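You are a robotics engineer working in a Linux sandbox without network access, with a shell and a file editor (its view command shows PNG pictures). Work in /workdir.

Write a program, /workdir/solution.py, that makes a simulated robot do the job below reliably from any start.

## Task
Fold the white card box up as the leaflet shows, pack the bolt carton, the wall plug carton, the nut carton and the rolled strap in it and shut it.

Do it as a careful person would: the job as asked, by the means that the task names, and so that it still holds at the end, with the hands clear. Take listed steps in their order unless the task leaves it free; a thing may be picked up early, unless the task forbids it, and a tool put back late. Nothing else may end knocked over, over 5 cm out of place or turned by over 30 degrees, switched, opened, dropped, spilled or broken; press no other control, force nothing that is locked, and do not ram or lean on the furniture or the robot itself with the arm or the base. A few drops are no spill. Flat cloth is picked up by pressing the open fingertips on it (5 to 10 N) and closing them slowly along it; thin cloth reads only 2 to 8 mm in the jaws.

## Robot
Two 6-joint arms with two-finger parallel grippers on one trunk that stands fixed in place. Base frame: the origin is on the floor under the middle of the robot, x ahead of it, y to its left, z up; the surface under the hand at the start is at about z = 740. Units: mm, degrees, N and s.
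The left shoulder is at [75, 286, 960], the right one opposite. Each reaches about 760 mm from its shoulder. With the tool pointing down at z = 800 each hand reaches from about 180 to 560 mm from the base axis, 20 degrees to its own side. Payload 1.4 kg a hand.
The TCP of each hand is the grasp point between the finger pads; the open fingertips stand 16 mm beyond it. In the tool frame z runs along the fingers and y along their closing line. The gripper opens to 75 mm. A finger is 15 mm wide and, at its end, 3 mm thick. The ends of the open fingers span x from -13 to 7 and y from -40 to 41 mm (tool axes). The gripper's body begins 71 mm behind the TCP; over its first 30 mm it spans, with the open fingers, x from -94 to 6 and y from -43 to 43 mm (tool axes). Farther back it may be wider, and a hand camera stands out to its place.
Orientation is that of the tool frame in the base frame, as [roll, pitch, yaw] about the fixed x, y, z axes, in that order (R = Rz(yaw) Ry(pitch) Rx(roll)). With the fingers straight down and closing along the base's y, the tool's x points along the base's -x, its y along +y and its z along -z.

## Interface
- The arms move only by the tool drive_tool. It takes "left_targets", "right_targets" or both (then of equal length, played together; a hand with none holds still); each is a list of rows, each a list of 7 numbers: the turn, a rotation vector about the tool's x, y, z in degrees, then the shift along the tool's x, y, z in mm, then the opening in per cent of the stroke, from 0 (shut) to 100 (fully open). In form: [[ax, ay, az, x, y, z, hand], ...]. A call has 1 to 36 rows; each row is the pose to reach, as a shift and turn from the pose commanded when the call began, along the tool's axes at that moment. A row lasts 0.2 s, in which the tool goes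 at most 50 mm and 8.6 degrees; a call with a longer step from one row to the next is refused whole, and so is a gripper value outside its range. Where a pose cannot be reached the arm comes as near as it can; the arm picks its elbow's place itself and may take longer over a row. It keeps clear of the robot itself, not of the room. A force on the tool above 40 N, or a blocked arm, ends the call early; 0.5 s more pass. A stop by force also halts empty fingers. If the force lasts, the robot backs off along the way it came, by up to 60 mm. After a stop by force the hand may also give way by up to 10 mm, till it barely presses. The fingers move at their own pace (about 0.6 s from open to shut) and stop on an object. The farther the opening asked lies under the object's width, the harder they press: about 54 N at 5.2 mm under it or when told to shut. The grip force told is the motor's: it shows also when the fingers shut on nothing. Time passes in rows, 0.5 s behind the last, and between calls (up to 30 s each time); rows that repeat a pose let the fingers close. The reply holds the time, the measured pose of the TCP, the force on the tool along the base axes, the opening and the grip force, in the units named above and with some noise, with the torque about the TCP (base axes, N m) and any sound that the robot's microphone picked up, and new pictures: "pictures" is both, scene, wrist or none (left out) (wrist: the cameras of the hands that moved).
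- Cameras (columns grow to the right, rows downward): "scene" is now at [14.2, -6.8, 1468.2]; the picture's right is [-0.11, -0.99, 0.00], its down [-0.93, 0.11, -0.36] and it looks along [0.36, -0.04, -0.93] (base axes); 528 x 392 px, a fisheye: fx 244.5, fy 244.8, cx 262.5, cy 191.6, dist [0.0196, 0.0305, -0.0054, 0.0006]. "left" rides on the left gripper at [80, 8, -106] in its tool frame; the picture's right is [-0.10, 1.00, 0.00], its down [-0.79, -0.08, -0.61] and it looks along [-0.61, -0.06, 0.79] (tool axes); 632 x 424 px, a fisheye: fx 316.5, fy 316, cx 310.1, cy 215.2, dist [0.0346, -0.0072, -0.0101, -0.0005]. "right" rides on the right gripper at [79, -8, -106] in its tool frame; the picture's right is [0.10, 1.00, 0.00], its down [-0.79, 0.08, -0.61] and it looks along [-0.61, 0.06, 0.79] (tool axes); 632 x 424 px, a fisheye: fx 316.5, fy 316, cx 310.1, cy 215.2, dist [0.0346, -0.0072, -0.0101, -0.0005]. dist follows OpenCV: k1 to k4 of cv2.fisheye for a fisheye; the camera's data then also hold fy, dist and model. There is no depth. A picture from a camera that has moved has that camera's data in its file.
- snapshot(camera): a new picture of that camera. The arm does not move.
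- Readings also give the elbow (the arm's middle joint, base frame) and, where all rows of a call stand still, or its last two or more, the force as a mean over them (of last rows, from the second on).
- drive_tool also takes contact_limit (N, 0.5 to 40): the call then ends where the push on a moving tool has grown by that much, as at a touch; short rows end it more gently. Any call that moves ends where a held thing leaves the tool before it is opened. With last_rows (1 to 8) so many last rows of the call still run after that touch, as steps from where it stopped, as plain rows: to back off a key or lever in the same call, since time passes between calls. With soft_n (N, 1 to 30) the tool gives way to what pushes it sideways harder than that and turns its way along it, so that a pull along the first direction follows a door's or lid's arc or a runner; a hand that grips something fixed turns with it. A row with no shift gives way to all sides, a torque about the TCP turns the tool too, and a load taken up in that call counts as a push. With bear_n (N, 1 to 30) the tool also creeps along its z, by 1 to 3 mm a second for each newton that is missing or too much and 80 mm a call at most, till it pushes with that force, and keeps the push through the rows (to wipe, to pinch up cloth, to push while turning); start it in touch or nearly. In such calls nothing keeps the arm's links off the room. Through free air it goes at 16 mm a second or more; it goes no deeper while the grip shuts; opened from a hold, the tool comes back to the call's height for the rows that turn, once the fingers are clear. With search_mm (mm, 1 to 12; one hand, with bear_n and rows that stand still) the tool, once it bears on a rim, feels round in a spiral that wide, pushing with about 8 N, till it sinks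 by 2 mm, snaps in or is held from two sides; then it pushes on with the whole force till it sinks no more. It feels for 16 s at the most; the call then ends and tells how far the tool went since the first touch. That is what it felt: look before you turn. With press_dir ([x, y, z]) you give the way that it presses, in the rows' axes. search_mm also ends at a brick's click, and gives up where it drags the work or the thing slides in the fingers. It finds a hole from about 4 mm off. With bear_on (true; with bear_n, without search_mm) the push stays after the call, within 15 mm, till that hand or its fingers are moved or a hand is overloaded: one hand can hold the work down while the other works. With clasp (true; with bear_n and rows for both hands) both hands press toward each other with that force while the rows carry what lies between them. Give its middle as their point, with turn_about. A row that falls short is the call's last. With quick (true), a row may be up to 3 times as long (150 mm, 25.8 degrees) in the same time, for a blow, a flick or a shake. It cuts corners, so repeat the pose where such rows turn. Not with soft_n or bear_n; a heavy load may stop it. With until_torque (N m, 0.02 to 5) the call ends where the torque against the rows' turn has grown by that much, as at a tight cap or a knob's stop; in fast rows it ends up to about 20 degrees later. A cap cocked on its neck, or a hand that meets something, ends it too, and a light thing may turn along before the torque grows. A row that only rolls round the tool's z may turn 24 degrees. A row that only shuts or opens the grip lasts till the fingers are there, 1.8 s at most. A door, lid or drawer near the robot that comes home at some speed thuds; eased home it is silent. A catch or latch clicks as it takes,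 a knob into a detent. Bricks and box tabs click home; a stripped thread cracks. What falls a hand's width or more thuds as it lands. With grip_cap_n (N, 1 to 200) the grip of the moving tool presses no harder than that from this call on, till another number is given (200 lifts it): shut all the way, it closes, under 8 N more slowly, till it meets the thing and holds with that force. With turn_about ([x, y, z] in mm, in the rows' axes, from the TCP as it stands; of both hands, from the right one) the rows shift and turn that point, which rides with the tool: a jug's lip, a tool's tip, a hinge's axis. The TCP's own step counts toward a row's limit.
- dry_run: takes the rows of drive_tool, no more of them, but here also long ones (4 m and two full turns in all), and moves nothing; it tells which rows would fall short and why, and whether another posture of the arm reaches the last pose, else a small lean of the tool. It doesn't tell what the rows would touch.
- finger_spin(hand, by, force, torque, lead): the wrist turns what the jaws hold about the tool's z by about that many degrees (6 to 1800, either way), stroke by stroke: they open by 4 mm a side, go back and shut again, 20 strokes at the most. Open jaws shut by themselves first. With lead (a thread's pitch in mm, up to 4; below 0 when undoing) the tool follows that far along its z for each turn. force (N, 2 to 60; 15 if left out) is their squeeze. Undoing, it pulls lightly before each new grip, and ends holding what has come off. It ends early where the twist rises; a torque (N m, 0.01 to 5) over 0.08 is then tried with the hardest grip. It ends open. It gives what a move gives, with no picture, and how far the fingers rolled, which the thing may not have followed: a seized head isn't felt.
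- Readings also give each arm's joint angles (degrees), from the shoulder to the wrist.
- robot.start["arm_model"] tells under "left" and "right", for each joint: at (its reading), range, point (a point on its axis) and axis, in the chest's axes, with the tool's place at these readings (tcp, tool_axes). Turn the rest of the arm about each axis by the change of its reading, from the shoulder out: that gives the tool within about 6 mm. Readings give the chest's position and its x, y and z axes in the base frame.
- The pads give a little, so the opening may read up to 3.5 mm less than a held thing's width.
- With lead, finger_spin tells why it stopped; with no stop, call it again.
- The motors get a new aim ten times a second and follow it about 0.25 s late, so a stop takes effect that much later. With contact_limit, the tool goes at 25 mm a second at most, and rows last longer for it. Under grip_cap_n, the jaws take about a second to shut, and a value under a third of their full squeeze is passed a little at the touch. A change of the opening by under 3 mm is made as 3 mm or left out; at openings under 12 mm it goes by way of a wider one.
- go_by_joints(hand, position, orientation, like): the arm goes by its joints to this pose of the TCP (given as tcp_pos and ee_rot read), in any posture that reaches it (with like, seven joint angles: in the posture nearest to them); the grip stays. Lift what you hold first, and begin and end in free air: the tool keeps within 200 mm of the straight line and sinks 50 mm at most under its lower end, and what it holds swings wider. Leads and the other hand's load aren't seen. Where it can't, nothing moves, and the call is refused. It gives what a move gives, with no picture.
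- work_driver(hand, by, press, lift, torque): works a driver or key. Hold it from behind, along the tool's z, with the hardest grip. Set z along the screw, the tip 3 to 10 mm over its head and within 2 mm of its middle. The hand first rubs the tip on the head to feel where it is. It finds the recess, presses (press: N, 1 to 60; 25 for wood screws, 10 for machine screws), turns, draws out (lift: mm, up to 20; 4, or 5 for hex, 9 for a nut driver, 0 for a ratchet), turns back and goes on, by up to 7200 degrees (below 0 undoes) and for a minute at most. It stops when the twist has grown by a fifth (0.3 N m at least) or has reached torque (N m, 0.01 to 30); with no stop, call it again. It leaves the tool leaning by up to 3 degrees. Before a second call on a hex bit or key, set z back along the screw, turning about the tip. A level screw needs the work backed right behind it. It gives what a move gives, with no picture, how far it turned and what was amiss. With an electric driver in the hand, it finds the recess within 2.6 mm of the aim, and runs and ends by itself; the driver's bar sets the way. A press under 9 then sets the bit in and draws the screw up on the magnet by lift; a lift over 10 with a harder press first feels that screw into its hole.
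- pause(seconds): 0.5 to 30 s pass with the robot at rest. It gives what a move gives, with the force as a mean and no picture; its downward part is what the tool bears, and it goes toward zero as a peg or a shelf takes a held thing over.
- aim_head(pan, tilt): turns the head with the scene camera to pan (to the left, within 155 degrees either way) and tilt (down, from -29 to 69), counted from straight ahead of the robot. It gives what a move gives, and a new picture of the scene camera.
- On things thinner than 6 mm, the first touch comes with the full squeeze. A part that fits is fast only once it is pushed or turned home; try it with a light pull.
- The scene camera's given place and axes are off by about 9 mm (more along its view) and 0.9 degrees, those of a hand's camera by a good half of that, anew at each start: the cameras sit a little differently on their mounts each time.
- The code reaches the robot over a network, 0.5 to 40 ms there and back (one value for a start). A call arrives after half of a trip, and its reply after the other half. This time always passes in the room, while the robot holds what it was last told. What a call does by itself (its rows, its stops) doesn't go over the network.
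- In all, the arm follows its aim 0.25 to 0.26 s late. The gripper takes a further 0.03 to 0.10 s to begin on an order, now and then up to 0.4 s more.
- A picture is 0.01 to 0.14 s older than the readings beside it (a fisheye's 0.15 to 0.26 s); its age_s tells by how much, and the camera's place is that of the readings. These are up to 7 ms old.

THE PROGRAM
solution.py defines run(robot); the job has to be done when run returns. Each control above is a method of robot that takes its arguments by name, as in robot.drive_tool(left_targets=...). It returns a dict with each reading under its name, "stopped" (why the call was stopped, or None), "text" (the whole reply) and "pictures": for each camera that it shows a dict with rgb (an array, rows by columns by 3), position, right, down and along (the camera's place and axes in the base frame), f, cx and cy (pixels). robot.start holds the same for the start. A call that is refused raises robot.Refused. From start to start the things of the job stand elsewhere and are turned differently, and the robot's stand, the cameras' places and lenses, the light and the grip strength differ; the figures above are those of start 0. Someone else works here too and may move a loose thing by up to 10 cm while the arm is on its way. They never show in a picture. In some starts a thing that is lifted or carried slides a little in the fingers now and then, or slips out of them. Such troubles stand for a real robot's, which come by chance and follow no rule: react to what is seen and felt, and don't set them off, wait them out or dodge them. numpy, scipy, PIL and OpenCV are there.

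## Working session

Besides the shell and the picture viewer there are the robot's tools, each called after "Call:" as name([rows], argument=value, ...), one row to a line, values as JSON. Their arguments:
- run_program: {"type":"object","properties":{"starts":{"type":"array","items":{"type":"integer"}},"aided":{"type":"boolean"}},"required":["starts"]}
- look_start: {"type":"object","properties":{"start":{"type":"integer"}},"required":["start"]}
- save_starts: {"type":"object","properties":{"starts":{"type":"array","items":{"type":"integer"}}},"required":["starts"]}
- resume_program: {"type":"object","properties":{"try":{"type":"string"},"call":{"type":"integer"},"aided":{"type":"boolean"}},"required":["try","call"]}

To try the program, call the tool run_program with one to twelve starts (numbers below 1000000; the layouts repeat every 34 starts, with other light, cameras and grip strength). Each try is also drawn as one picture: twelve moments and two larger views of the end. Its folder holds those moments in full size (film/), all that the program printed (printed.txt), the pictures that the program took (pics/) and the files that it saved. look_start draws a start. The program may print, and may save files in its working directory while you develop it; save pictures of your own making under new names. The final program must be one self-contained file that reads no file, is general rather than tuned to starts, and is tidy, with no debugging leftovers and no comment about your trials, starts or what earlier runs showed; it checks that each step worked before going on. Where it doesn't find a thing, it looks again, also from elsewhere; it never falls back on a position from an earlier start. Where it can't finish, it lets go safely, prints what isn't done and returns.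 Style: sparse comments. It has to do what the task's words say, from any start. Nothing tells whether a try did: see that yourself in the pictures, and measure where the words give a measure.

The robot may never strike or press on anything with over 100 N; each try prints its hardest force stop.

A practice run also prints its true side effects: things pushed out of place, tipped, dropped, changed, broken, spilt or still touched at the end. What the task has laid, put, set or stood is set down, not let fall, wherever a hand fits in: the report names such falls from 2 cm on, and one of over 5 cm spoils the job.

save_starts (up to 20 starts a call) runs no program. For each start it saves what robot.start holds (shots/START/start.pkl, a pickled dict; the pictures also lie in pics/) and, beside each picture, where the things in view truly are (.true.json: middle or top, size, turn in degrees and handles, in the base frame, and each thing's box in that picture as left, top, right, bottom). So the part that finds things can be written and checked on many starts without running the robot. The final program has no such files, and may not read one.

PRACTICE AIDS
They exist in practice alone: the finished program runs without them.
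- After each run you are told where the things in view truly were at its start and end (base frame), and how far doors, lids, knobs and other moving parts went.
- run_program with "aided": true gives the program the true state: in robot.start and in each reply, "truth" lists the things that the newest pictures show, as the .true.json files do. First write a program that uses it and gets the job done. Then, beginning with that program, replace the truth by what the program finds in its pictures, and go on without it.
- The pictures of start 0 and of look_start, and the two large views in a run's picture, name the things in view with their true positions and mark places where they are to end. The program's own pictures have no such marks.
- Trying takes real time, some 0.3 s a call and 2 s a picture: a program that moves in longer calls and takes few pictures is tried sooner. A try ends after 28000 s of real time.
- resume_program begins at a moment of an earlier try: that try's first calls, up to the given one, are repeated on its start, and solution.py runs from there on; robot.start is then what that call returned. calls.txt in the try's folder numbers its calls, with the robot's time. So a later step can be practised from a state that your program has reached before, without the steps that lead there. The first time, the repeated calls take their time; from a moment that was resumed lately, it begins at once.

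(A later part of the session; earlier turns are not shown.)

```bash
cd /workdir && sed -n 1,450p src/f_steps.py
```

```text
# Getting ready

def find_edge(view, bench):
    """Where the bench's front edge lies: the first line across at which the wood gives way to something darker."""
    x, y = np.meshgrid(np.arange(460, 120, -3.0), np.arange(-450, 600, 10.0), indexing='ij')
    uv = view.project(np.stack([x, y, bench + 0 * x], -1))
    level, wood = np.log(sample(view.rgb[..., 0] + 10.0, uv, 255)), sample(view.likeness('wood'), uv, 0) > 0
    drops = ((level[:-6] - level[6:] > 0.18) & wood[:-6]).mean(1)
    first = np.argmax(drops > min(0.28, 0.55 * drops.max()))
    return x[first + 3 + drops[first:first + 6].argmax(), 0]


def survey(job):
    """Finds the blank, the board with the fittings and the bench's edge."""
    for arm in job.arms:
        job.park(arm)
    for pan, tilt in ((0, 60), (25, 66), (-25, 66), (0, 45)):
        job.call('aim_head', pan=pan, tilt=tilt)
        job.wait(0.5)
        view, belief = job.view('scene'), job.belief.copy()
        belief['box'] = 430, 150, 0
        job.search(belief, view, 300, np.arange(-180, 180, 6))
        belief.loosen('box', [15, 15, 1])
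        if belief.fit([view])[1] > 0.5:
            job.belief = belief
            return take_stock(job)
    raise Failed('the flat box is nowhere to be seen')


def take_stock(job):
    view, bench = job.view('scene'), job.belief['bench']
    score, board = view.find('board', [BOARD], [480, -120, bench + BOARD_HEIGHT], 330, 6, np.arange(0, 180, 6), 18)
    if score < 0.25:
        raise Failed('the board with the fittings is nowhere to be seen')
    job.board, job.edge = board, find_edge(view, bench)
    for name in ITEMS:
        job.spot(name, view, job.board[:3, 3], 150)


def calibrate(job, arm, poses):
    """Looks at the blank from several sides, to learn the errors of the arm's readings and of its camera."""
    for p, lean, heading, camera in poses:
        T = job.at(p, aim(lean, heading, camera))
        if ease(arm, [T]) > 0:
            job.travel(arm, T, STROKE)
            job.belief.fit_fingers(job.view(arm.h))
            job.look(arm.h, stray=0.2)


def ease(arm, path):
    """Least margin that the arm has along a path."""
    q, worst = arm.solve(path[0]), 99
    for T in path:
        if q is None:
            return -99
        q, miss = arm.chain.ik(T, q)
        worst = min(worst, (q - arm.chain.lo).min(), (arm.chain.hi - q).min(), q[2] - 35, 99 - 99 * miss,
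                    plate_gap(arm_beads(arm.chain, q, 40)) - 6)
    return worst


def outward(job, arm, p):
    """Heading from the shoulder to a point, in the box's frame, and how far that is."""
    way = p[:2] - arm.chain.point[0, :2]
    return azimuth(way) - yaw_of(job.frame), np.linalg.norm(way)


def hold(job, arm, p, R, force, opening=0, against=(0, 0, 0)):
    """Presses the fingertips on the flat card, braced against a push that is to come."""
    if arm.busy:
        arm.lift(20)
    job.approach(arm, lambda: job.at([*p, 20], R), opening)
    forces = [k * k * job.along(against) - k * force * UP for k in (0.1, 0.3, 0.5, 0.7, 0.82, 0.92, 1)]
    arm.move([job.at([*p, CARD], R)] * len(forces), force=forces, step=8)
    job.wait(0.5)


def clear_of_board(job, outlines, x, y, yaw):
    """The first place from y on where the outlines, given in the box's frame, lie clear of the board."""
    points = np.vstack([np.linspace(o[:, :2], np.roll(o[:, :2], 1, 0), 12).reshape(-1, 2) for o in outlines])
    while outline_distance(apply(job.board, BOARD)[:, :2], points @ rz(yaw)[:2, :2].T + [x, y]).min() < 20:
        y += 4
    return x, y, yaw


def drag_blank(job, within, near_work=False):
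    """Slides the blank to where both arms can work on it: clear of the leaflet or, for near work, of the robot."""
    left = job.left
    room = [p[3] for p in PANELS.values()] + [rectangle(70, 40) + [-20, -185, 0]]
    x = np.clip(386, job.edge + 45, None if near_work else job.edge + 155)
    goal = pose([*clear_of_board(job, room, x, 245, 0)[:2], job.belief['bench']])
    # Far to the left the right arm has little reach to spare.
    limits = iter(np.clip(286 - goal[1, 3], 9, within) * np.array([1, 1, 1.2, 1.5, 2, 2.5, 3]))

    def there():
        limit = next(limits)
        return np.linalg.norm(job.frame[:2, 3] - goal[:2, 3]) < limit and abs(yaw_of(job.frame)) < 0.3 * limit

    def drag(_):
        heading, far = outward(job, left, job.frame[:3, 3])
        hold(job, left, [0, 0], aim(np.interp(far, [400, 560], [0, 28]), heading / 2, 180 + heading / 2), 14, STROKE)
        start, end = left.goal, goal @ inv(job.frame) @ left.goal
        # The blank turns only while it slides, so a short way gets a detour.
        short = apart(start, end)[0] < 50 and abs(yaw_of(job.frame)) > 2
        end = turn(end[:3, 3], UP, np.clip(-0.4 * yaw_of(job.frame), -3, 3)) @ end
        for T in [pose(50 * ALONG) @ blend(start, end, 0.8)] * int(short) + [end]:
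            left.move([left.goal, T], force=6.5 * unit(T[:3, 3] - left.goal[:3, 3]) - 14 * UP, step=14, still=1)
        job.belief.reset('box', [*goal[:2, 3], 0], [9, 9, 4])
        left.move(end, force=-14 * UP)
        left.lift(90)

    def check():
        job.look('left', 'scene')
        return there()
    if not there():
        if job.right.busy:
            job.right.lift(20)
        job.park(job.right)
        job.insist('the box could not be brought within reach', left, drag, check, 6)


def prepare(job):
    heading, _ = outward(job, job.left, job.frame[:3, 3])
    calibrate(job, job.left, [((-50, 40, 160), 10, heading, 180), ((-60, 40, 80), 10, heading, 120),
                              ((-40, 80, 80), 35, heading, 200), ((-40, 120, 90), 20, heading - 40, 250)])
    drag_blank(job, 10, True)
    calibrate(job, job.left, [((100, 0, 70), 8, 180, 90), ((0, 30, 70), 35, -90, 180), ((-90, 0, 70), 8, 0, 90),
                              ((0, 170, 80), 45, -30, 240)])
    job.park(job.left)
    calibrate(job, job.right, [((-30, -170, 160), 20, 70, 180), ((-60, -130, 70), 40, 20, 180),
                               ((-60, -150, 70), 25, 55, 250), ((-30, -110, 80), 50, 75, 165),
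                               ((-70, -150, 70), 16, 90, 180)])
    job.park(job.right)
    job.look('scene', stray=0.2)
    take_stock(job)


# The sides and their ears

def radial(s, angle):
    return np.array([s * np.cos(np.radians(angle)), 0, np.sin(np.radians(angle))])


def lower_tip(R, opening=STROKE):
    """The open fingertip that is nearer to the bench."""
    return np.array([0, -np.sign(R[2, 1]) * opening / 2, 16])


def catch(job, arm, edge, inward, R, push, attempt):
    """Sets a fingertip on the bench beside a flat panel. Gives the plan that presses it to the panel's edge and
    starts to rise, so that friction takes the edge along."""
    tip, depth = lower_tip(R), (-4, -6, -3, -8)[attempt % 4]
    beside = np.r_[(edge - (7 + 2 * (attempt % 3)) * inward)[:2], 0]
    job.approach(arm, lambda: job.at(beside + 16 * UP, R, tip), STROKE)
    arm.move(job.at(beside + depth * UP, R, tip), step=9, point=tip, still=1)
    rows = [(depth, f) for f in (3, 6, 9)] + [(z, np.interp(z, [0, 6], [10, push])) for z in np.r_[depth:3, 4, 6]]
    return [(job.at([*edge[:2], z], R, tip), STROKE, job.along(f * inward + max(z, 0) / 4 * UP)) for z, f in rows]


def lift_side(job, arm, s, hinge, attempt):
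    out, R, push = s * ACROSS, aim(6, 90 + 90 * s, 90), 16 + min(attempt, 3)
    tip = lower_tip(R)

    def at(angle, clear=0):
        return job.at(hinge + 53 * radial(s, angle) - 2 * UP + clear * out, R, tip)

    def force(angle):
        return job.along(min(angle / 2.6, 5) * radial(s, angle + 90)
                         - np.interp(angle, [28, 48], [push, 8]) * radial(s, 0.8 * angle))
    plan = catch(job, arm, hinge + 53 * out, -out, R, push, attempt)
    arm.play(plan + [(at(t), STROKE, force(t)) for t in range(10, 47, 3)], step=8, point=tip, still=2)
    clear = job.at(hinge + 53 * radial(s, 28) + 12 * out + 40 * UP, aim(-s * 5, 180, 90), tip)
    arm.move([at(40, 3), at(28, 8), at(28, 12), clear], point=tip, still=2)


def bend_side(job, arm, s, hinge, start, most):
    """Pushes a raised side over, well past upright, since it springs back."""
    out, R = s * ACROSS, aim(8, 90 + 90 * s, 90)
    low = min(16, 53 * np.sin(np.radians(start)))

    def opening(angle):
        return np.interp(angle, [70, 120], [STROKE, 25])

    def tip(angle):
        return np.array([0, np.sign(R[:, 1] @ out) * opening(angle) / 2, 16])

    def at(angle, shift=0):
        at_edge = 53 * radial(s, angle) - R[:, 2] * low / R[2, 2]
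        on_face = 37 * radial(s, angle) + 1.5 * radial(s, angle - 90)
        return job.at(hinge + at_edge + np.clip((angle - 65) / 20, 0, 1) * (on_face - at_edge) + shift, R, tip(angle))

    def force(angle):
        return job.along(-3 * np.clip((80 - angle) / 55, 0, 1) * radial(s, angle / 2)
                         + np.interp(angle, [25, 50, 135, 150], [0, 3, 3, 6]) * radial(s, angle + 90))
    job.travel(arm, at(start, 9 * out + (low + 8) * UP), opening(start))
    angles = np.r_[np.linspace(start, 136, int((136 - start) / 7) + 2), np.linspace(138, most, 7)]
    arm.play([(at(start, 9 * out), opening(start), np.zeros(3))] + [(at(t), opening(t), force(t)) for t in angles],
             step=9, point=tip(most), still=2)
    job.wait(5)
    arm.play([(at(t), opening(t), np.zeros(3)) for t in (120, 100, 80, 74)], step=35, still=1)
    arm.move(pose(60 * UP) @ arm.goal, still=2)


def fold_sides(job):
    left, right = job.arms
    for s, name in ((-1, 'near side'), (1, 'far side')):
        def act(attempt):
            if job.angles[name] < 14:
                holder = ([4, 0], aim(48, 54, 147), 21.5) if s > 0 else ([5, -50], aim(54, 77, 170), 25)
                hold(job, right, *holder, against=6 * s * ACROSS)
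                lift_side(job, left, s, np.array([s * 101.5, 15 + 15 * s, CARD / 2]), attempt)
            else:
                hold(job, right, [-5, -57], aim(54, 77, 170), 22)
                bend_side(job, left, s, np.array([s * 101.5, 5 + 5 * s, CARD / 2]), job.angles[name], 150 + attempt)

        def check():
            job.look('left', unknown={name: (0, 50 if job.angles[name] < 14 else 90)})
            return job.angles[name] > 76
        if job.angles[name] <= 76:
            drag_blank(job, 12 if s > 0 and job.edge < 230 else 16, s < 0)
            job.travel(left, job.at([s * 130, 30 + 30 * s, 100], aim(0, 0, 90)), STROKE)
            job.insist(f'the {name} is not folded up', left, act, check, 8)
    job.travel(left, job.at([100, 90, 110], aim(0, 0, 120)), 36)
    right.lift(20)


def fold_ear(job, arm, s, t, side, ear, most=152):
    x, z = s * t * ALONG, -s * ACROSS
    grasp = place([s * 134, t * (106 if s < 0 else 118), CARD / 2], np.array([x, np.cross(z, x), z]).T)

    def at(angle, back=0, upright=None):
        angles = {side: upright or (job.angles[side] + 87) / 2, ear: angle}
        return unfold(job.frame, angles)[ear] @ grasp @ pose([0, 0, -back])
    job.approach(arm, lambda: at(job.angles[ear], 32), 36, loose={side: 2, ear: 2})
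    start = job.angles[ear]
    arm.move(at(start), still=1)
    arm.grip(0)
    arm.move([pose(-1.5 * UP) @ at(a, 0, 86) for a in np.linspace(start, most, 29)], still=2)
    job.wait(4)
    arm.move([at(a) for a in np.linspace(most, 88, 10)])
    arm.grip(30)
    arm.move([at(88, 48), at(88, 52) @ pose([0, -30 * t, 0])], still=2)


def fold_ears(job):
    left = job.left
    drag_blank(job, 30)
    for R in (aim(lean, 75, 165) for lean in (48, 44, 40, 36)):
        hand = hand_beads(0)
        if block_gap(np.c_[apply(job.at([10, -174, CARD], R), hand[:, :3]), hand[:, 3]], job.blocks()) > 4:
            break
    hold(job, job.right, [10, -174], R, 22)
    for s, end in ((1, 'far'), (-1, 'near')):
        for t, which in ((1, 'back'), (-1, 'front')):
            side, ear = f'{end} side', f'{end} {which} ear'

            def check():
                job.look('left', unknown={ear: (0, 90)}, loose={side: 3})
                return job.angles[ear] > 78
            if job.angles[ear] <= 78:
                job.insist(f'the {ear} is not folded in', left, lambda _: fold_ear(job, left, s, t, side, ear), check)
    job.right.lift(20)


# The double front wall

FRONT = -15  # where along the wall the right hand works


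def on_front(wall, top, inner, r, panel='inner'):
    """Point on the outer face of the wall or the inner wall, r from that panel's crease."""
    poses = unfold(np.eye(4), dict(wall=wall, top=top, inner=inner))
    return apply(poses[panel], PANELS[panel][1] * [0, 1, 0] - r * ALONG)


def lift_front(job, arm, attempt, push=14, rise=77):
    R = aim(16, 90, 180)
    tip = lower_tip(R)

    def at(height, clear=0):
        v = -187.5 + 1.25 * (111 - np.sqrt(111 ** 2 - height ** 2)) - clear
        return job.at([-20, v, height], aim(16 + 8 * height / rise, 90, 180), tip)
    plan = catch(job, arm, np.array([-20, -187.5, 0]), ALONG, R, push, attempt)
    plan += [(at(h), STROKE, job.along([0, np.interp(h, [40, rise], [push, 5]), 2])) for h in range(14, rise + 1, 7)]
    arm.play(plan, step=9, point=tip, still=5)
    arm.move([at(0.7 * rise, 8), at(0.5 * rise, 25), at(0.6 * rise, 30)], point=tip, still=2)


def crease_top(job, arm, pin):
    """Bends the inner wall up while the other hand pins the outer wall."""
    plan = []
    for angle in np.linspace(28, 104, 12):
        lean = np.interp(angle, [30, 70], [46, 52])
        p = on_front(0, angle - 8, 8, 51) + 12 * rx(-max(angle, 104 - lean)) @ ALONG + FRONT * ACROSS
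        force = np.interp(angle, [28, 53], [1, 3.5]) * rx(-angle) @ UP + ALONG
        plan.append((job.at(p, rx(lean) @ aim(0, 0, 180), [0, 3, 16]), 0, job.along(force)))
    under = plan[0][0]
    job.travel(arm, pose(job.along([0, -25, 12])) @ under, 0)
    arm.move([pose(job.along([0, -12, 0])) @ under, under], step=14, still=1)
    R = aim(35, -90, 180)
    pin.lift(20)
    pin.move([job.at([-22, -40, 35], R), job.at([-22, -105, 28], R)])
    pin.move([job.at([-22, -107, CARD], R)] * 3, force=np.outer([0.1, 0.5, 1], -18 * UP), step=6)
    try:
        arm.play(plan, still=1)
        job.wait(3)
        arm.play([(T, 0, np.zeros(3)) for T, _, _ in plan[:0:-2]])
        arm.move(pose(job.along([0, -35, 15])) @ arm.goal)
    finally:
        pin.move([pin.goal, job.at([-22, -100, 25], R), job.at([-20, -40, 35], R)])


def roll_plan(job, wall, top, inner):
    """Closed fingers raise the wall; then they open, one bears on the wall and the other curls the inner wall over."""
    plan = []

    def add(p, lean, gap, corner, push, down):
        R = rx(lean) @ aim(42 * np.clip((52 - lean) / 35, 0, 1) * (gap > 0), 0, 180)
        tip = [5 * np.clip((52 - lean) / 10, 0, 1) * (gap > 0), gap / 2 + corner, 16]
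        plan.append((job.at(p + FRONT * ACROSS, R, tip), gap, job.along([0, push, -down])))
    for angle in np.linspace(wall, 86, 11):
        lean, force = np.interp(angle, [30, 70], [48, 52]), np.interp(angle, [wall, max(wall + 9, 45)], [1, 3.5])
        p, down = on_front(angle, 0, 0, 52.9, 'wall'), rx(-max(angle, 104 - lean)) @ ALONG
        p = p + down * min(9, (p[2] - 2.5) / -down[2], 3 + (angle - wall) / 7 + wall / 3)
        add(p, lean, 0, 3, force * np.sin(np.radians(angle)) + 2, -force * np.cos(np.radians(angle)) * (angle > wall))
    add(on_front(85, 0, 0, 52, 'wall'), 52, 8, 3, 2, 0)
    # wall, top, inner, place on the inner wall, push, press
    keys = np.array([(84, top, inner, -4, 2, 0), (82, top + 9, inner + 3, 14, 2, 1),
                     (82, top + 16, inner + 6, 32, 2, 2), (82, 85, max(16, inner + 8), 35, 2, 3),
                     (86, 88, max(46, inner + 12), 36, 2, 4), (90, 82, 78, 37, 2, 3), (90, 88, 92, 37, 1, 1)], float)
    for j, (a, b) in enumerate(zip(keys, keys[1:])):
        n = int(max(np.abs(b - a)[:3].max(), (b - a)[:3].sum(), (b - a)[3] * 1.3) / 7) + 1
        for t in np.arange(j > 0, n + 1) / n:
            wall, top, inner, r, push, down = a + t * (b - a)
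            p, behind = on_front(wall, top, inner, r), on_front(wall, 0, 0, 42, 'wall')
            lean = np.clip(np.degrees(np.arctan2(*(p - behind)[:0:-1])), 2, 52)
            corner = np.interp(wall + top + inner + lean, [170, 190], [3, 0])
            gap = (p - (behind if lean > 2.1 else on_front(wall, 0, 0, 52.9, 'wall'))) @ rx(lean) @ ALONG - corner
            add(p, lean, gap, corner, push, down)
    return plan


def roll_front(job, arm):
    plan = roll_plan(job, *(max(job.angles[name], 0) for name in ('wall', 'top', 'inner')))
    job.travel(arm, pose(job.along([0, -40, 12])) @ plan[0][0], 0)
    arm.move(pose(job.along([0, -12, 0])) @ plan[0][0])
    # The fingers stay a little open until they are down, or they would seize the wall too high.
    slack = [max(0, 24 - gap) * (k > len(plan) - 6) for k, (_, gap, _) in enumerate(plan)]
    arm.play([(pose(job.along(s / 2 * ALONG)) @ T, gap + s, F) for (T, gap, F), s in zip(plan, slack)], still=3)
    # The tabs scrape on the floor; lifting the pinched wall lets them slide to their slots.
    for rise in (3, 6, 9, 12):
        arm.move(pose(rise * UP) @ plan[-1][0], 6, still=2)
        if arm.gap < 12:
            break
    arm.move(plan[-1][0], force=-2 * UP)


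def lock_tabs(job, arm, pincher, attempt):
    """Presses on the top of the pinched wall, so that the tabs drop into their slots as the pinch opens."""
    R, spot = aim(8, 180, 90), np.array([68, -72.5 + (0, 3, -3)[attempt % 3], 57])
    clicks = job.clicks
    for name, angle in (('wall', 89.5), ('top', 74), ('inner', 105)):
        job.belief.reset(name, angle, 1)
    if arm.busy:
        arm.lift(20)
    job.approach(arm, lambda: job.at(spot + 22 * UP, R), 0, stray=2, loose={'near side': 3, 'far side': 3})
    arm.move([job.at(spot, R)] * 2, force=[-3 * UP, -8 * UP], step=8, still=1)
    for force in (8, 14, 20):
        arm.move(arm.goal, force=-force * UP)
        pincher.grip(16 if job.clicks == clicks else 30, 4)
        if job.clicks > clicks:
            break
        pincher.grip(3)
    pincher.grip(30)
    arm.move([arm.goal] * 2, force=[-14 * UP, -20 * UP], still=3)
    arm.lift(50)


def fold_front(job):
    left, right = job.arms

    def pin_floor():
        if not left.busy:
            hold(job, left, [-15, 22], aim(22, -90, 180), 23, against=-4 * ALONG)

    def start(attempt):
        pin_floor()
        if job.angles['wall'] < 9 and job.angles['top'] < 30:
            lift_front(job, right, attempt)
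        else:
            crease_top(job, right, left)

    def started():
        job.look('right', unknown={'wall': (0, 28), 'top': (0, 60)}, loose={'inner': 2})
        return job.angles['top'] > 35

    def roll(attempt):
        if job.angles['top'] + job.angles['inner'] > 160:
            take_wall(job, right, FRONT, 42)
        else:
            pin_floor()
            job.clicks = 0
            roll_front(job, right)
        if 7 < right.gap < 17:
            lock_tabs(job, left, right, attempt)
        right.grip(30)
        right.move([right.goal @ pose([0, 0, -30]), pose(35 * UP) @ right.goal @ pose([0, 0, -30])], still=2)

    def locked():
        job.belief['wall'] = 89
        if not left.busy:
            job.travel(left, job.at([20, 50, 110], aim(22, -90, 180)), 0)
        job.travel(right, job.at([-40, -130, 130], aim(25, 70, 190)), 60)
        top, inner = ((87, 88), (92, 93)) if job.clicks else ((71, 73), (105, 107))
        standing = {'wall': (89, 89), 'top': top, 'inner': inner}
        sprung = {'wall': (10, 55), 'top': (49, 51), 'inner': (0, 60)}
        job.look('right', 'scene', stray=2, unknown=[standing, sprung], loose={'near side': 3, 'far side': 3})
        job.clicks *= job.angles['top'] + job.angles['inner'] > 160
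        return job.clicks > 0
    drag_blank(job, 30)
    if job.angles['top'] <= 35:
        job.travel(right, job.at([-20, -200, 70], aim(16, 90, 180)), STROKE)
        job.insist('the front wall is not folded up', right, start, started, 8)
        job.clicks = 0
    if not job.clicks:
        job.insist("the inner wall's tabs have not clicked home", right, roll, locked, 5)
    for name, angle in (('wall', 89.5), ('top', 88), ('inner', 91.5)):
        job.belief.reset(name, angle, 0.2)
    job.park(right)


# Back wall and lid

def wall_grasp(u, lean):
    return place([u, -73.3, 27], aim(lean, 0, 180))


def take_wall(job, arm, u, lean):
    """Grips the front wall, to steer the box by it."""
    grasp = wall_grasp(u, lean)
    for _ in range(3):
        job.approach(arm, lambda: job.frame @ pose(48 * UP) @ grasp, 32, stray=2)
        arm.move(job.frame @ grasp, still=1, contact_limit=20)
        arm.grip(3)
        if 6 < arm.gap < 17:
            job.grasp = grasp
            return
        arm.grip(32)
```

```bash
cd /workdir && sed -n 451,900p src/f_steps.py
```

```text
        arm.lift(50)
    raise Failed('the front wall could not be gripped')


def steer(job, arm, x=None, y=None, yaw=None, tilt=0):
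    """Slides the gripped box over the bench, or tips it forward."""
    was = np.r_[job.belief['box'], job.belief['tilt']]
    goal = np.array([*(was[:3] if x is None else (x, y, yaw)), tilt])
    path = [pose([s[0], s[1], job.belief['bench']], rz(s[2])) @ turn(PIVOT, ACROSS, s[3]) @ job.grasp
            for s in np.linspace(was, goal, 6 if x is None else 14)]
    job.belief.reset('box', goal[:3], [3, 3, 1.5] if x is None else [6, 6, 3])
    job.belief.reset('tilt', tilt, 2 if tilt else 0.5)
    arm.move(path, force=-(1 if tilt else 2.5) * UP, still=2)


def let_go(job, arm):
    arm.grip(26)
    arm.lift(60)
    job.belief.reset('tilt', 0, 0.05)


def hand_over(job):
    """The left hand brings the box to where the right one can take it."""
    take_wall(job, job.left, 0, 0)
    steer(job, job.left, max(420, job.edge + 65), 190, 0)
    let_go(job, job.left)
    job.look('left', stray=3)
    job.travel(job.left, pose([330, 430, 900], aim(30, -40, 220)), 0)


def seize(job, u=-45, lean=36):
    """Sees to it that the right hand holds the box by its front wall."""
    if not job.right.busy:
        if ease(job.right, [pose(h * UP) @ job.frame @ wall_grasp(u, lean) for h in (48, 0)]) < 6:
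            hand_over(job)
        take_wall(job, job.right, u, lean)


def raise_back(job, arm, holder):
    """Tips the box so that the lid comes off the bench, reaches under it and sweeps it upright."""
    footing = job.belief.footing

    def at(back, lid):
        both = back + lid
        heading = np.interp(both, [40, 130], [-30, -88])
        R = footing[:3, :3] @ aim(np.interp(both, [40, 130], [56, 48]), heading, heading + 270)
        point = [np.interp(both, [60, 130], [-10, 15]), np.interp(both, [50, 70, 120], [292, 270, 220]), 0]
        return touching(unfold(footing, dict(back=back, lid=lid, flap=2)), 'flap' if both < 70 else 'lid', point, R)
    start = max(20, job.angles['back'] - 8)
    if job.angles['back'] < 28:
        steer(job, holder, tilt=20)
    job.travel(arm, pose(footing[:3, :3] @ [-15, 55, 0]) @ at(start, 6), 0)
    arm.move(at(start, 6), still=1)
    steer(job, holder)
    arm.move([at(angle, 8) for angle in np.linspace(start, 89, 12)], step=20, still=2)
    job.wait(4)
    arm.move([at(*angles) for angles in ((75, 6), (65, 4), (55, 2), (44, 0), (33, 0))], still=1)
    job.belief.reset('back', 40, 5)
    arm.move(pose(footing[:3, :3] @ [-10, 50, 0]) @ arm.goal, still=2)


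def fold_back(job):
    left, right = job.arms
    hand_over(job)
    seize(job, -55, 40)

    def check():
        job.look('scene', 'left', 'right', stray=3, unknown={'back': (0, 45)}, loose={'lid': 2, 'flap': 2})
        return job.angles['back'] > 33
    if job.angles['back'] <= 33:
        job.insist('the back wall is not folded up', left, lambda _: raise_back(job, left, right), check, 3)
    job.park(left)


def fold_wing(job, arm, s, wing, most=148):
    z = rz(-10 * s) @ -ALONG
    y = -s * unit(np.cross(z, ACROSS))
    grasp = place([s * 131, 232, CARD / 2], np.array([np.cross(y, z), y, z]).T)

    def at(angle, back=0):
        return unfold(job.frame, {**job.angles, wing: angle})[wing] @ grasp @ pose([0, 0, -back])
    job.approach(arm, lambda: at(job.angles[wing], 48), 60, loose={'back': 2, 'lid': 2, wing: 2})
    start = job.angles[wing]
    arm.move(at(start), still=1)
    arm.grip(0)
    arm.move([at(a) for a in np.linspace(start, most, 29)], still=2)
    job.wait(4)
    arm.move([at(a) for a in np.linspace(most, 88, 10)])
    arm.grip(30)
    arm.move([at(88, 55), at(88, 60) @ pose([0, -28 * s, 0])], still=2)


def fold_wings(job):
    left, right = job.arms
    seize(job, -55, 40)
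    steer(job, right, 400, 215, 60)
    steer(job, right, tilt=20)
    job.look('scene', 'right', loose={'back': 3, 'lid': 2})
    for s, wing in ((-1, 'near wing'), (1, 'far wing')):
        def check():
            job.look('left', 'scene', unknown={wing: (0, 90)}, loose={'back': 2, 'lid': 2, 'tilt': 1})
            return job.angles[wing] > 79
        if job.angles[wing] <= 79:
            job.insist(f'the {wing} is not folded in', left,
                       lambda attempt: fold_wing(job, left, s, wing, 148 + 3 * attempt), check)
    job.park(left)
    steer(job, right)


def bend_flap(job, arm):
    """Pinches the flap, and with it creases first the lid and then the flap itself."""
    z, names = rz(22) @ -ALONG, ('back', 'lid', 'flap')
    grasp = place([-10, 293, CARD / 2], np.array([np.cross(-UP, z), -UP, z]).T)

    def at(angles, back=0):
        return unfold(job.frame, dict(zip(names, angles)))['flap'] @ grasp @ pose([0, 0, -back])
    job.approach(arm, lambda: at([job.angles[n] for n in names], 42), 50, loose={'back': 2, 'lid': 2, 'flap': 2})
    now = [job.angles[n] for n in names]
    arm.move(at(now), still=1)
    arm.grip(0)
    for angles, seconds in (((32, 64, 10), 3), ((28, 24, 50), 0), ((25, 20, 105), 3), ((30, 26, 59), 0)):
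        arm.move([at(between_them) for between_them in np.linspace(now, angles, 16)], still=1)
        now = angles
        if seconds:
            job.wait(seconds)
    arm.grip(30)
    arm.move(at(now, 50), still=2)


def fold_flap(job):
    left, right = job.arms
    seize(job, -55, 40)
    steer(job, right, 425, 210, 28)
    job.look('scene', 'right', loose={'back': 3, 'lid': 2})

    def check():
        job.look('left', 'scene', unknown={'lid': (0, 28), 'flap': (0, 59)}, loose={'back': 6})
        return job.angles['flap'] > 45
    job.insist('the flap is not folded in', left, lambda _: bend_flap(job, left), check, 3)
    job.park(left)


# Packing

def search_item(job, name):
    """Looks for an item from the head, first with the arm where it is, then with the arm out of the way."""
    for reach in (160, 420):
        at = job.items.get(name, job.board)[:3, 3]
        if job.spot(name, job.view('scene'), at, reach):
            return
        job.park(job.right)
    for lean, heading in ((10, 20), (25, 45), (30, 0)):
        job.travel(job.right, place([350, -120, 930], aim(lean, heading, 180 + heading)), STROKE)
        if job.spot(name, job.view('right'), at, 300):
            return
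    raise Failed(f'the {name} is nowhere to be seen')


def best_grasp(job, name, grasp):
    """The margin and the pose of the best way to take an item: easy, not far round, and not by the strap's buckle."""
    def merit(margin, T):
        return min(margin, 25) - apart(job.right.goal, T)[1] / 40 - 15 * (abs(T[:3, 1] @ job.buckle) > 0.7)
    angles = range(0, 360, 30 if name == 'rolled strap' else 180)
    poses = [job.items[name] @ pose(R=rz(angle)) @ grasp for angle in angles]
    return max(((ease(job.right, [pose(70 * UP) @ T, T]), T) for T in poses), key=lambda option: merit(*option))


def hover(job, name, target, opening):
    """Brings the right hand over an item and makes sure of where that lies."""
    for _ in range(4):
        T = target()
        job.travel(job.right, T, opening)
        if not job.spot(name, job.view('right'), job.items[name][:3, 3], 130):
            search_item(job, name)
        elif max(apart(T, target())) < 15:
            return
    raise Failed(f'the {name} does not keep still')


def pull(job, name):
    """Draws an item that lies too far out toward the robot, by a fingertip near the far edge of its top."""
    arm = job.right
    shoulder = arm.chain.point[0, :2]

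    def on_top():
        item = job.items[name]
        heading = azimuth(item[:2, 3] - shoulder)
        line = item[:3, 3] + np.outer(np.arange(20), rz(heading) @ ACROSS)
        p = line[outline_distance(apply(item, ITEMS[name][0])[:, :2], line[:, :2]) < -3][-1]
        lean = np.interp(np.linalg.norm(p[:2] - shoulder), [520, 730], [15, 56])
        return place(p + ITEM_HEIGHT * UP, aim(lean, heading, heading + 90))
    hover(job, name, lambda: pose(40 * UP) @ on_top(), 0)
    p = job.items[name][:3, 3]
    spots = apply(job.board, [(u, v, 0) for u in (-45, 0, 45) for v in range(-100, 101, 20)])
    cost = np.maximum(np.linalg.norm(spots[:, :2] - shoulder, axis=1), 450) + 0.3 * np.linalg.norm(spots - p, axis=1)
    way, T = (spots[cost.argmin()] - p) * [1, 1, 0], on_top()
    arm.move([T] * 3, force=np.outer([0.1, 0.5, 1], -8 * UP), step=8)
    job.items[name] = pose(way) @ job.items[name]
    arm.move([T, pose(way) @ T], force=4 * unit(way + 1e-6) - 8 * UP, step=14, still=1)
    arm.move(arm.goal, force=-6 * UP)
    arm.lift(60)
    arm.grip(STROKE)
    if not job.spot(name, job.view('right'), job.items[name][:3, 3], 130):
        search_item(job, name)


def ferry(job, name, grasp, T):
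    """Carries the held item to above a pose, low over the bench and just high enough over the box's walls."""
    arm, outline = job.right, ITEMS[name][0]
    rim = np.linspace(outline, np.roll(outline, 1, 0), 5).reshape(-1, 3)
    path = [arm.goal] + [arm.chain.fk(q)[0] for q in between(arm.aimed, arm.reach(pose(70 * UP) @ T), 2)]
    for G in path:
        clear = outline_distance(PANELS['floor'][3], apply(inv(job.frame) @ G @ inv(grasp), rim)[:, :2]).min()
        G[2, 3] = job.belief['bench'] + grasp[2, 3] + np.interp(clear, [35, 70], [76, 49])
    arm.move(path[0], step=15)
    job.items[name] = path[len(path) // 2] @ inv(grasp)
    arm.move(path, still=2)
    job.items[name] = arm.goal @ inv(grasp)


def lower(arm, T):
    """Lowers the held item until it rests on something."""
    with contextlib.suppress(Stopped):
        above = pose((arm.goal[2, 3] - T[2, 3] - 8) * UP) @ T
        arm.move([above, T], step=15, still=2, force=[0 * UP, -UP], contact_limit=12)


def pick_up(job, name, grasp):
    """Grips an item and gives the pose in which it did, or None."""
    arm, width = job.right, ITEMS[name][1]
    hover(job, name, lambda: pose(55 * UP) @ best_grasp(job, name, grasp)[1], min(STROKE, width + 34))
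    source = best_grasp(job, name, grasp)[1]
    arm.move([pose(30 * UP) @ source, source], step=15, still=2, contact_limit=15)
    arm.grip(ITEM_HEIGHT - 7, 4)
    if name == 'rolled strap' and arm.gap > width - 1.6 and not job.buckle.any():
        job.buckle = source[:3, 1]
    elif min(abs(arm.gap - width), abs(arm.gap - ITEM_HEIGHT - 1)) < 5:
        return source
    arm.grip(STROKE)
    arm.lift(70)


def carry(job, name):
    arm = job.right

    def in_box(grasp):
        return job.frame @ pose([*ITEMS[name][2], CARD]) @ grasp
    grasp = max((place([3, 0, 8], aim(lean, 0, 180)) for lean in range(8, 46, 4)),
                key=lambda grasp: min(ease(arm, [pose(80 * UP) @ in_box(grasp), in_box(grasp)]), 10))
    if ease(arm, [pose(75 * UP) @ in_box(grasp), in_box(grasp)]) < 1:
        raise Failed('the box is out of reach')
    if best_grasp(job, name, grasp)[0] < 6:
        return pull(job, name)
    source = pick_up(job, name, grasp)
    if source is None:
        return
    job.carried = name
    try:
        ferry(job, name, grasp, in_box(grasp))
        job.look('right', stray=2)
        lower(arm, in_box(grasp))
    finally:
        if arm.busy and arm.tool[2, 3] > max(in_box(grasp)[2, 3] + 12, source[2, 3] + 6):
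            ferry(job, name, grasp, source)
            lower(arm, source)
        job.items[name], job.carried = arm.tool @ inv(grasp), None
        arm.grip(max(arm.gap, ITEM_HEIGHT) + 11)
        arm.lift(85 + min(0, in_box(grasp)[2, 3] - arm.goal[2, 3]))


def is_packed(job, name):
    """Whether the item lies on the box's floor, by what was last seen of it."""
    p = np.abs(apply(inv(job.frame) @ job.items[name], ITEMS[name][0])).max(0)
    return p[0] < 102 and p[1] < 76


def pack(job):
    arm = job.right
    seize(job)
    steer(job, arm, *clear_of_board(job, [PANELS['floor'][3]], max(360, job.edge + 80), 90, 37))
    let_go(job, arm)
    job.look('right', 'scene', stray=3, loose={'back': 2, 'lid': 2})
    for name in job.unpacked:
        search_item(job, name)
    for name in sorted(job.unpacked, key=lambda n: np.linalg.norm(job.items[n][:2, 3] - arm.chain.point[0, :2])):
        def check():
            if not job.spot(name, job.view('right'), job.items[name][:3, 3], 130):
                search_item(job, name)
            return is_packed(job, name)
        if not is_packed(job, name):
            job.insist(f'the {name} is not in the box', arm, lambda _: carry(job, name), check, 8)
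        job.unpacked.remove(name)
        del job.items[name]


# Shutting

def on_lid(job, back, lid, r):
    """Pose, opening and force with which one finger bears on the lid while the other backs the wall."""
    poses, R = unfold(job.frame, dict(back=back, lid=lid)), job.frame[:3, :3] @ aim(52, -90, 180)
    r = min(r, 36.5 / np.sin(np.radians(max(lid, 1))))
    push = 110 / (r + 50 * (back < 88)) * (poses['lid'][:3, 2] - 0.4 * poses['lid'][:3, 1])
    return touching(poses, 'lid', [0, 129.9 + r, 0], R, 62, [0, -31, 16]), 62, push


def lower_lid(job, arm, backer):
    """Brings the lid most of the way down, while the other hand keeps the box from sliding."""
    v, tip = job.along(ALONG), np.array([0, -31, 16])
    stop = job.at([0, -79, 36], aim(56, 60, 150))
    job.travel(backer, pose(-20 * v) @ stop, 0)
    backer.move(stop, force=1.5 * v, step=10, still=1)
    back, lid = job.angles['back'], job.angles['lid']
    low = max(58, lid + 3)
    plan = [on_lid(job, *state) for state in np.r_[np.linspace((back, lid, 70), (90, min(lid + 10, low), 52), 14),
                                                   np.linspace((90, min(lid + 13, low), 51), (90, low, 43), 8)]]
    job.travel(arm, pose(30 * v) @ plan[0][0], plan[0][1])
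    arm.play(plan[:7], point=tip)
    backer.move(stop, force=3.5 * v)
    arm.play(plan[7:], point=tip, still=2)
    backer.move([stop, pose(-45 * v) @ stop], step=15)
    job.belief.reset('back', 89, 0.5)
    job.belief.reset('lid', low + 1, 0.5)
    if apart(arm.tool, arm.goal)[0] > 16:
        raise Stopped('the lid does not come down')


def tuck_flap(job, arm, holder, push):
    """One finger bends the flap in, the other then takes the lid down until the flap is behind the front wall."""
    R, wide, narrow = aim(46, 84, 174), 48, 31
    tip = lower_tip(R, narrow)

    def at(lid, flap, opening, push=0, down=0):
        p = apply(unfold(np.eye(4), dict(back=90, lid=lid, flap=flap))['flap'], [0, 301, 0])
        return job.at(p, R, lower_tip(R, opening)), opening, job.along(push * unit([0, 76.6, 55] - p) - down * UP)
    job.travel(arm, pose(job.along([0, -45, 10])) @ at(60, 57, wide)[0], wide)
    job.look(arm.h, 'scene', stray=3, loose={'back': 2, 'lid': 5, 'flap': 3})
    lid, flap = job.angles['lid'], job.angles['flap']
    plan = [at(lid, flap + more, wide, force) for more, force in ((0, 0), (6, 3), (16, 4))]
    plan += [at(lid, angle, wide, push) for angle in np.linspace(flap + 28, 98, 3)]
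    plan += [at(max(lid, angle), 112, opening, push) for angle, opening in ((61, wide), (62, 40), (63, narrow))]
    plan += [at(max(lid, angle), 112, narrow, push, down) for angle, down in ((68, 1), (74, 2), (80, 3))]
    arm.move(plan[0][0] @ pose([0, 0, -20]))
    arm.play(plan, point=tip, still=2)
    lag = (arm.goal - arm.tool)[:3, 3]
    caught = max(lag @ job.along(ALONG), -lag[2]) > 6
    if not caught:
        holder.move(pose(-13 * UP) @ holder.goal, force=holder.push - 2 * UP, point=holder.point, still=1)
    arm.move([arm.goal, arm.goal @ pose([0, 0, -75])], point=tip, step=12, still=2)
    if caught:
        raise Stopped('the flap is caught')
    job.belief.reset('back', 87, 2)
    inside, outside = {'lid': (77, 88), 'flap': (90, 92)}, {'lid': (66, 86), 'flap': (30, 55)}
    job.look(arm.h, 'scene', stray=3, unknown=[inside, outside])


def press_lid(job, arm, holder, push):
    """Presses the tucked lid home, and tells by the fingertips' height whether it went all the way."""
    R = job.frame[:3, :3] @ aim(36, 70, 160)
    path = [touching(unfold(job.frame, dict(back=90, lid=lid)), 'lid', [0, 240, 0], R) for lid in (56, 72, 83, 88, 88)]
    if holder.busy:
        arm.move(pose((path[0][2, 3] - arm.goal[2, 3]) * UP) @ arm.goal, 0)
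    else:
        job.park(holder)
        job.travel(arm, path[0], 0)
    arm.move(path, force=np.outer([0, 0, 2, 2.5, push], job.along([0, -0.5, -1])), step=14, still=3)
    home = apply(inv(job.frame) @ arm.tool, TIP)[2] < 60
    if holder.busy:
        holder.move([holder.goal, holder.goal @ pose([0, 0, -60])], point=holder.point)
    arm.lift(90)
    return home


def shut(job):
    left, right = job.arms
    down = {'back': (88, 88), 'lid': (77, 92), 'flap': (87, 87)}
    sprung = {'back': (32, 62), 'lid': (24, 60), 'flap': (15, 59)}
    pressed = False

    def is_tucked():
        return job.angles['flap'] > 72 and job.angles['back'] + job.angles['lid'] > 158

    def close(attempt):
        nonlocal pressed
        pressed = False
        if not is_tucked():
            seize(job)
            steer(job, right, *clear_of_board(job, [PANELS['floor'][3]], max(410, job.edge + 65), 170, 4))
            let_go(job, right)
            job.look('right', 'scene', stray=3, loose={'back': 3, 'lid': 3, 'flap': 3})
            lower_lid(job, left, right)
            tuck_flap(job, right, left, 6 + attempt)
        pressed = is_tucked() and press_lid(job, right, left, 3 + attempt)

    def is_shut():
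        if left.busy:
            job.back_off(left)
        job.park(right)
        job.look('scene', stray=3, unknown=[down, sprung])
        if is_tucked():
            # Seen from behind, a lid that is ajar stands out against the bench.
            job.travel(left, job.at([0, 70, 150], aim(10, -90, 130)), STROKE)
            job.look('left', stray=3, unknown=down)
        else:
            job.travel(left, job.at([-140, 70, 160], aim(18, 0, 180)), STROKE)
            job.look('left', 'scene', stray=3, unknown=[down, sprung])
            job.park(left)
        return pressed and is_tucked() and job.angles['back'] + job.angles['lid'] > 176
    if job.angles['back'] < 45 or not is_shut():
        job.insist('the lid is not shut', right, close, is_shut)


STEPS = [(survey, 'finding the things'), (prepare, 'laying the blank ready'), (fold_sides, 'the sides'),
         (fold_ears, 'the ears'), (fold_front, 'the front wall'), (fold_back, 'the back wall'),
         (fold_wings, "the lid's wings"), (fold_flap, "the lid's flap"), (pack, 'packing'), (shut, 'shutting the lid')]


def withdraw(job):
    """Lets go of everything and takes both hands away."""
    for arm in job.arms:
        try:
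            if arm is job.right and arm.busy and job.belief['tilt'] > 5:
                steer(job, arm)
            if arm.busy:
                job.back_off(arm)
            job.park(arm)
        except (Failed, job.robot.Refused) as trouble:
            print(f'The {arm.h} arm stays where it is: {trouble}.')
    job.belief.reset('tilt', 0, 0.05)


def run(robot):
    """Each step picks up where things stand, so after a setback it is simply begun again."""
    job, steps, setbacks = Job(robot), list(STEPS), 0
    while steps:
        try:
            steps[0][0](job)
            del steps[0]
        except (Failed, robot.Refused, np.linalg.LinAlgError) as trouble:
            withdraw(job)
            setbacks += 1
            if setbacks > 5:
                print(f'Stopped: {trouble}. Not done: ' + ', '.join(what for _, what in steps) + '.')
                return
    withdraw(job)
```

```bash
cd /workdir && cp solution.py dev/last_dev_build.py && cat src/?_*.py > solution.py && python3 -c "import solution; print('ok', solution.run)" && awk 'length>120' solution.py | wc -l && grep -n -i -E "truth|open\(|pickle|imwrite|\.save\(|debug|TODO" solution.py | head; grep -n "print(" solution.py; wc -l solution.py; python3 -m pyflakes solution.py 2>&1 | head; md5sum solution.py
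```

```text
ok <function run at 0x7fc7a023e8e0>
0
1979:            print(f'The {arm.h} arm stays where it is: {trouble}.')
1994:                print(f'Stopped: {trouble}. Not done: ' + ', '.join(what for _, what in steps) + '.')
1996 solution.py
python3.13: No module named pyflakes
3d938b34723f4bb51911d1a4078b93df  solution.py
```

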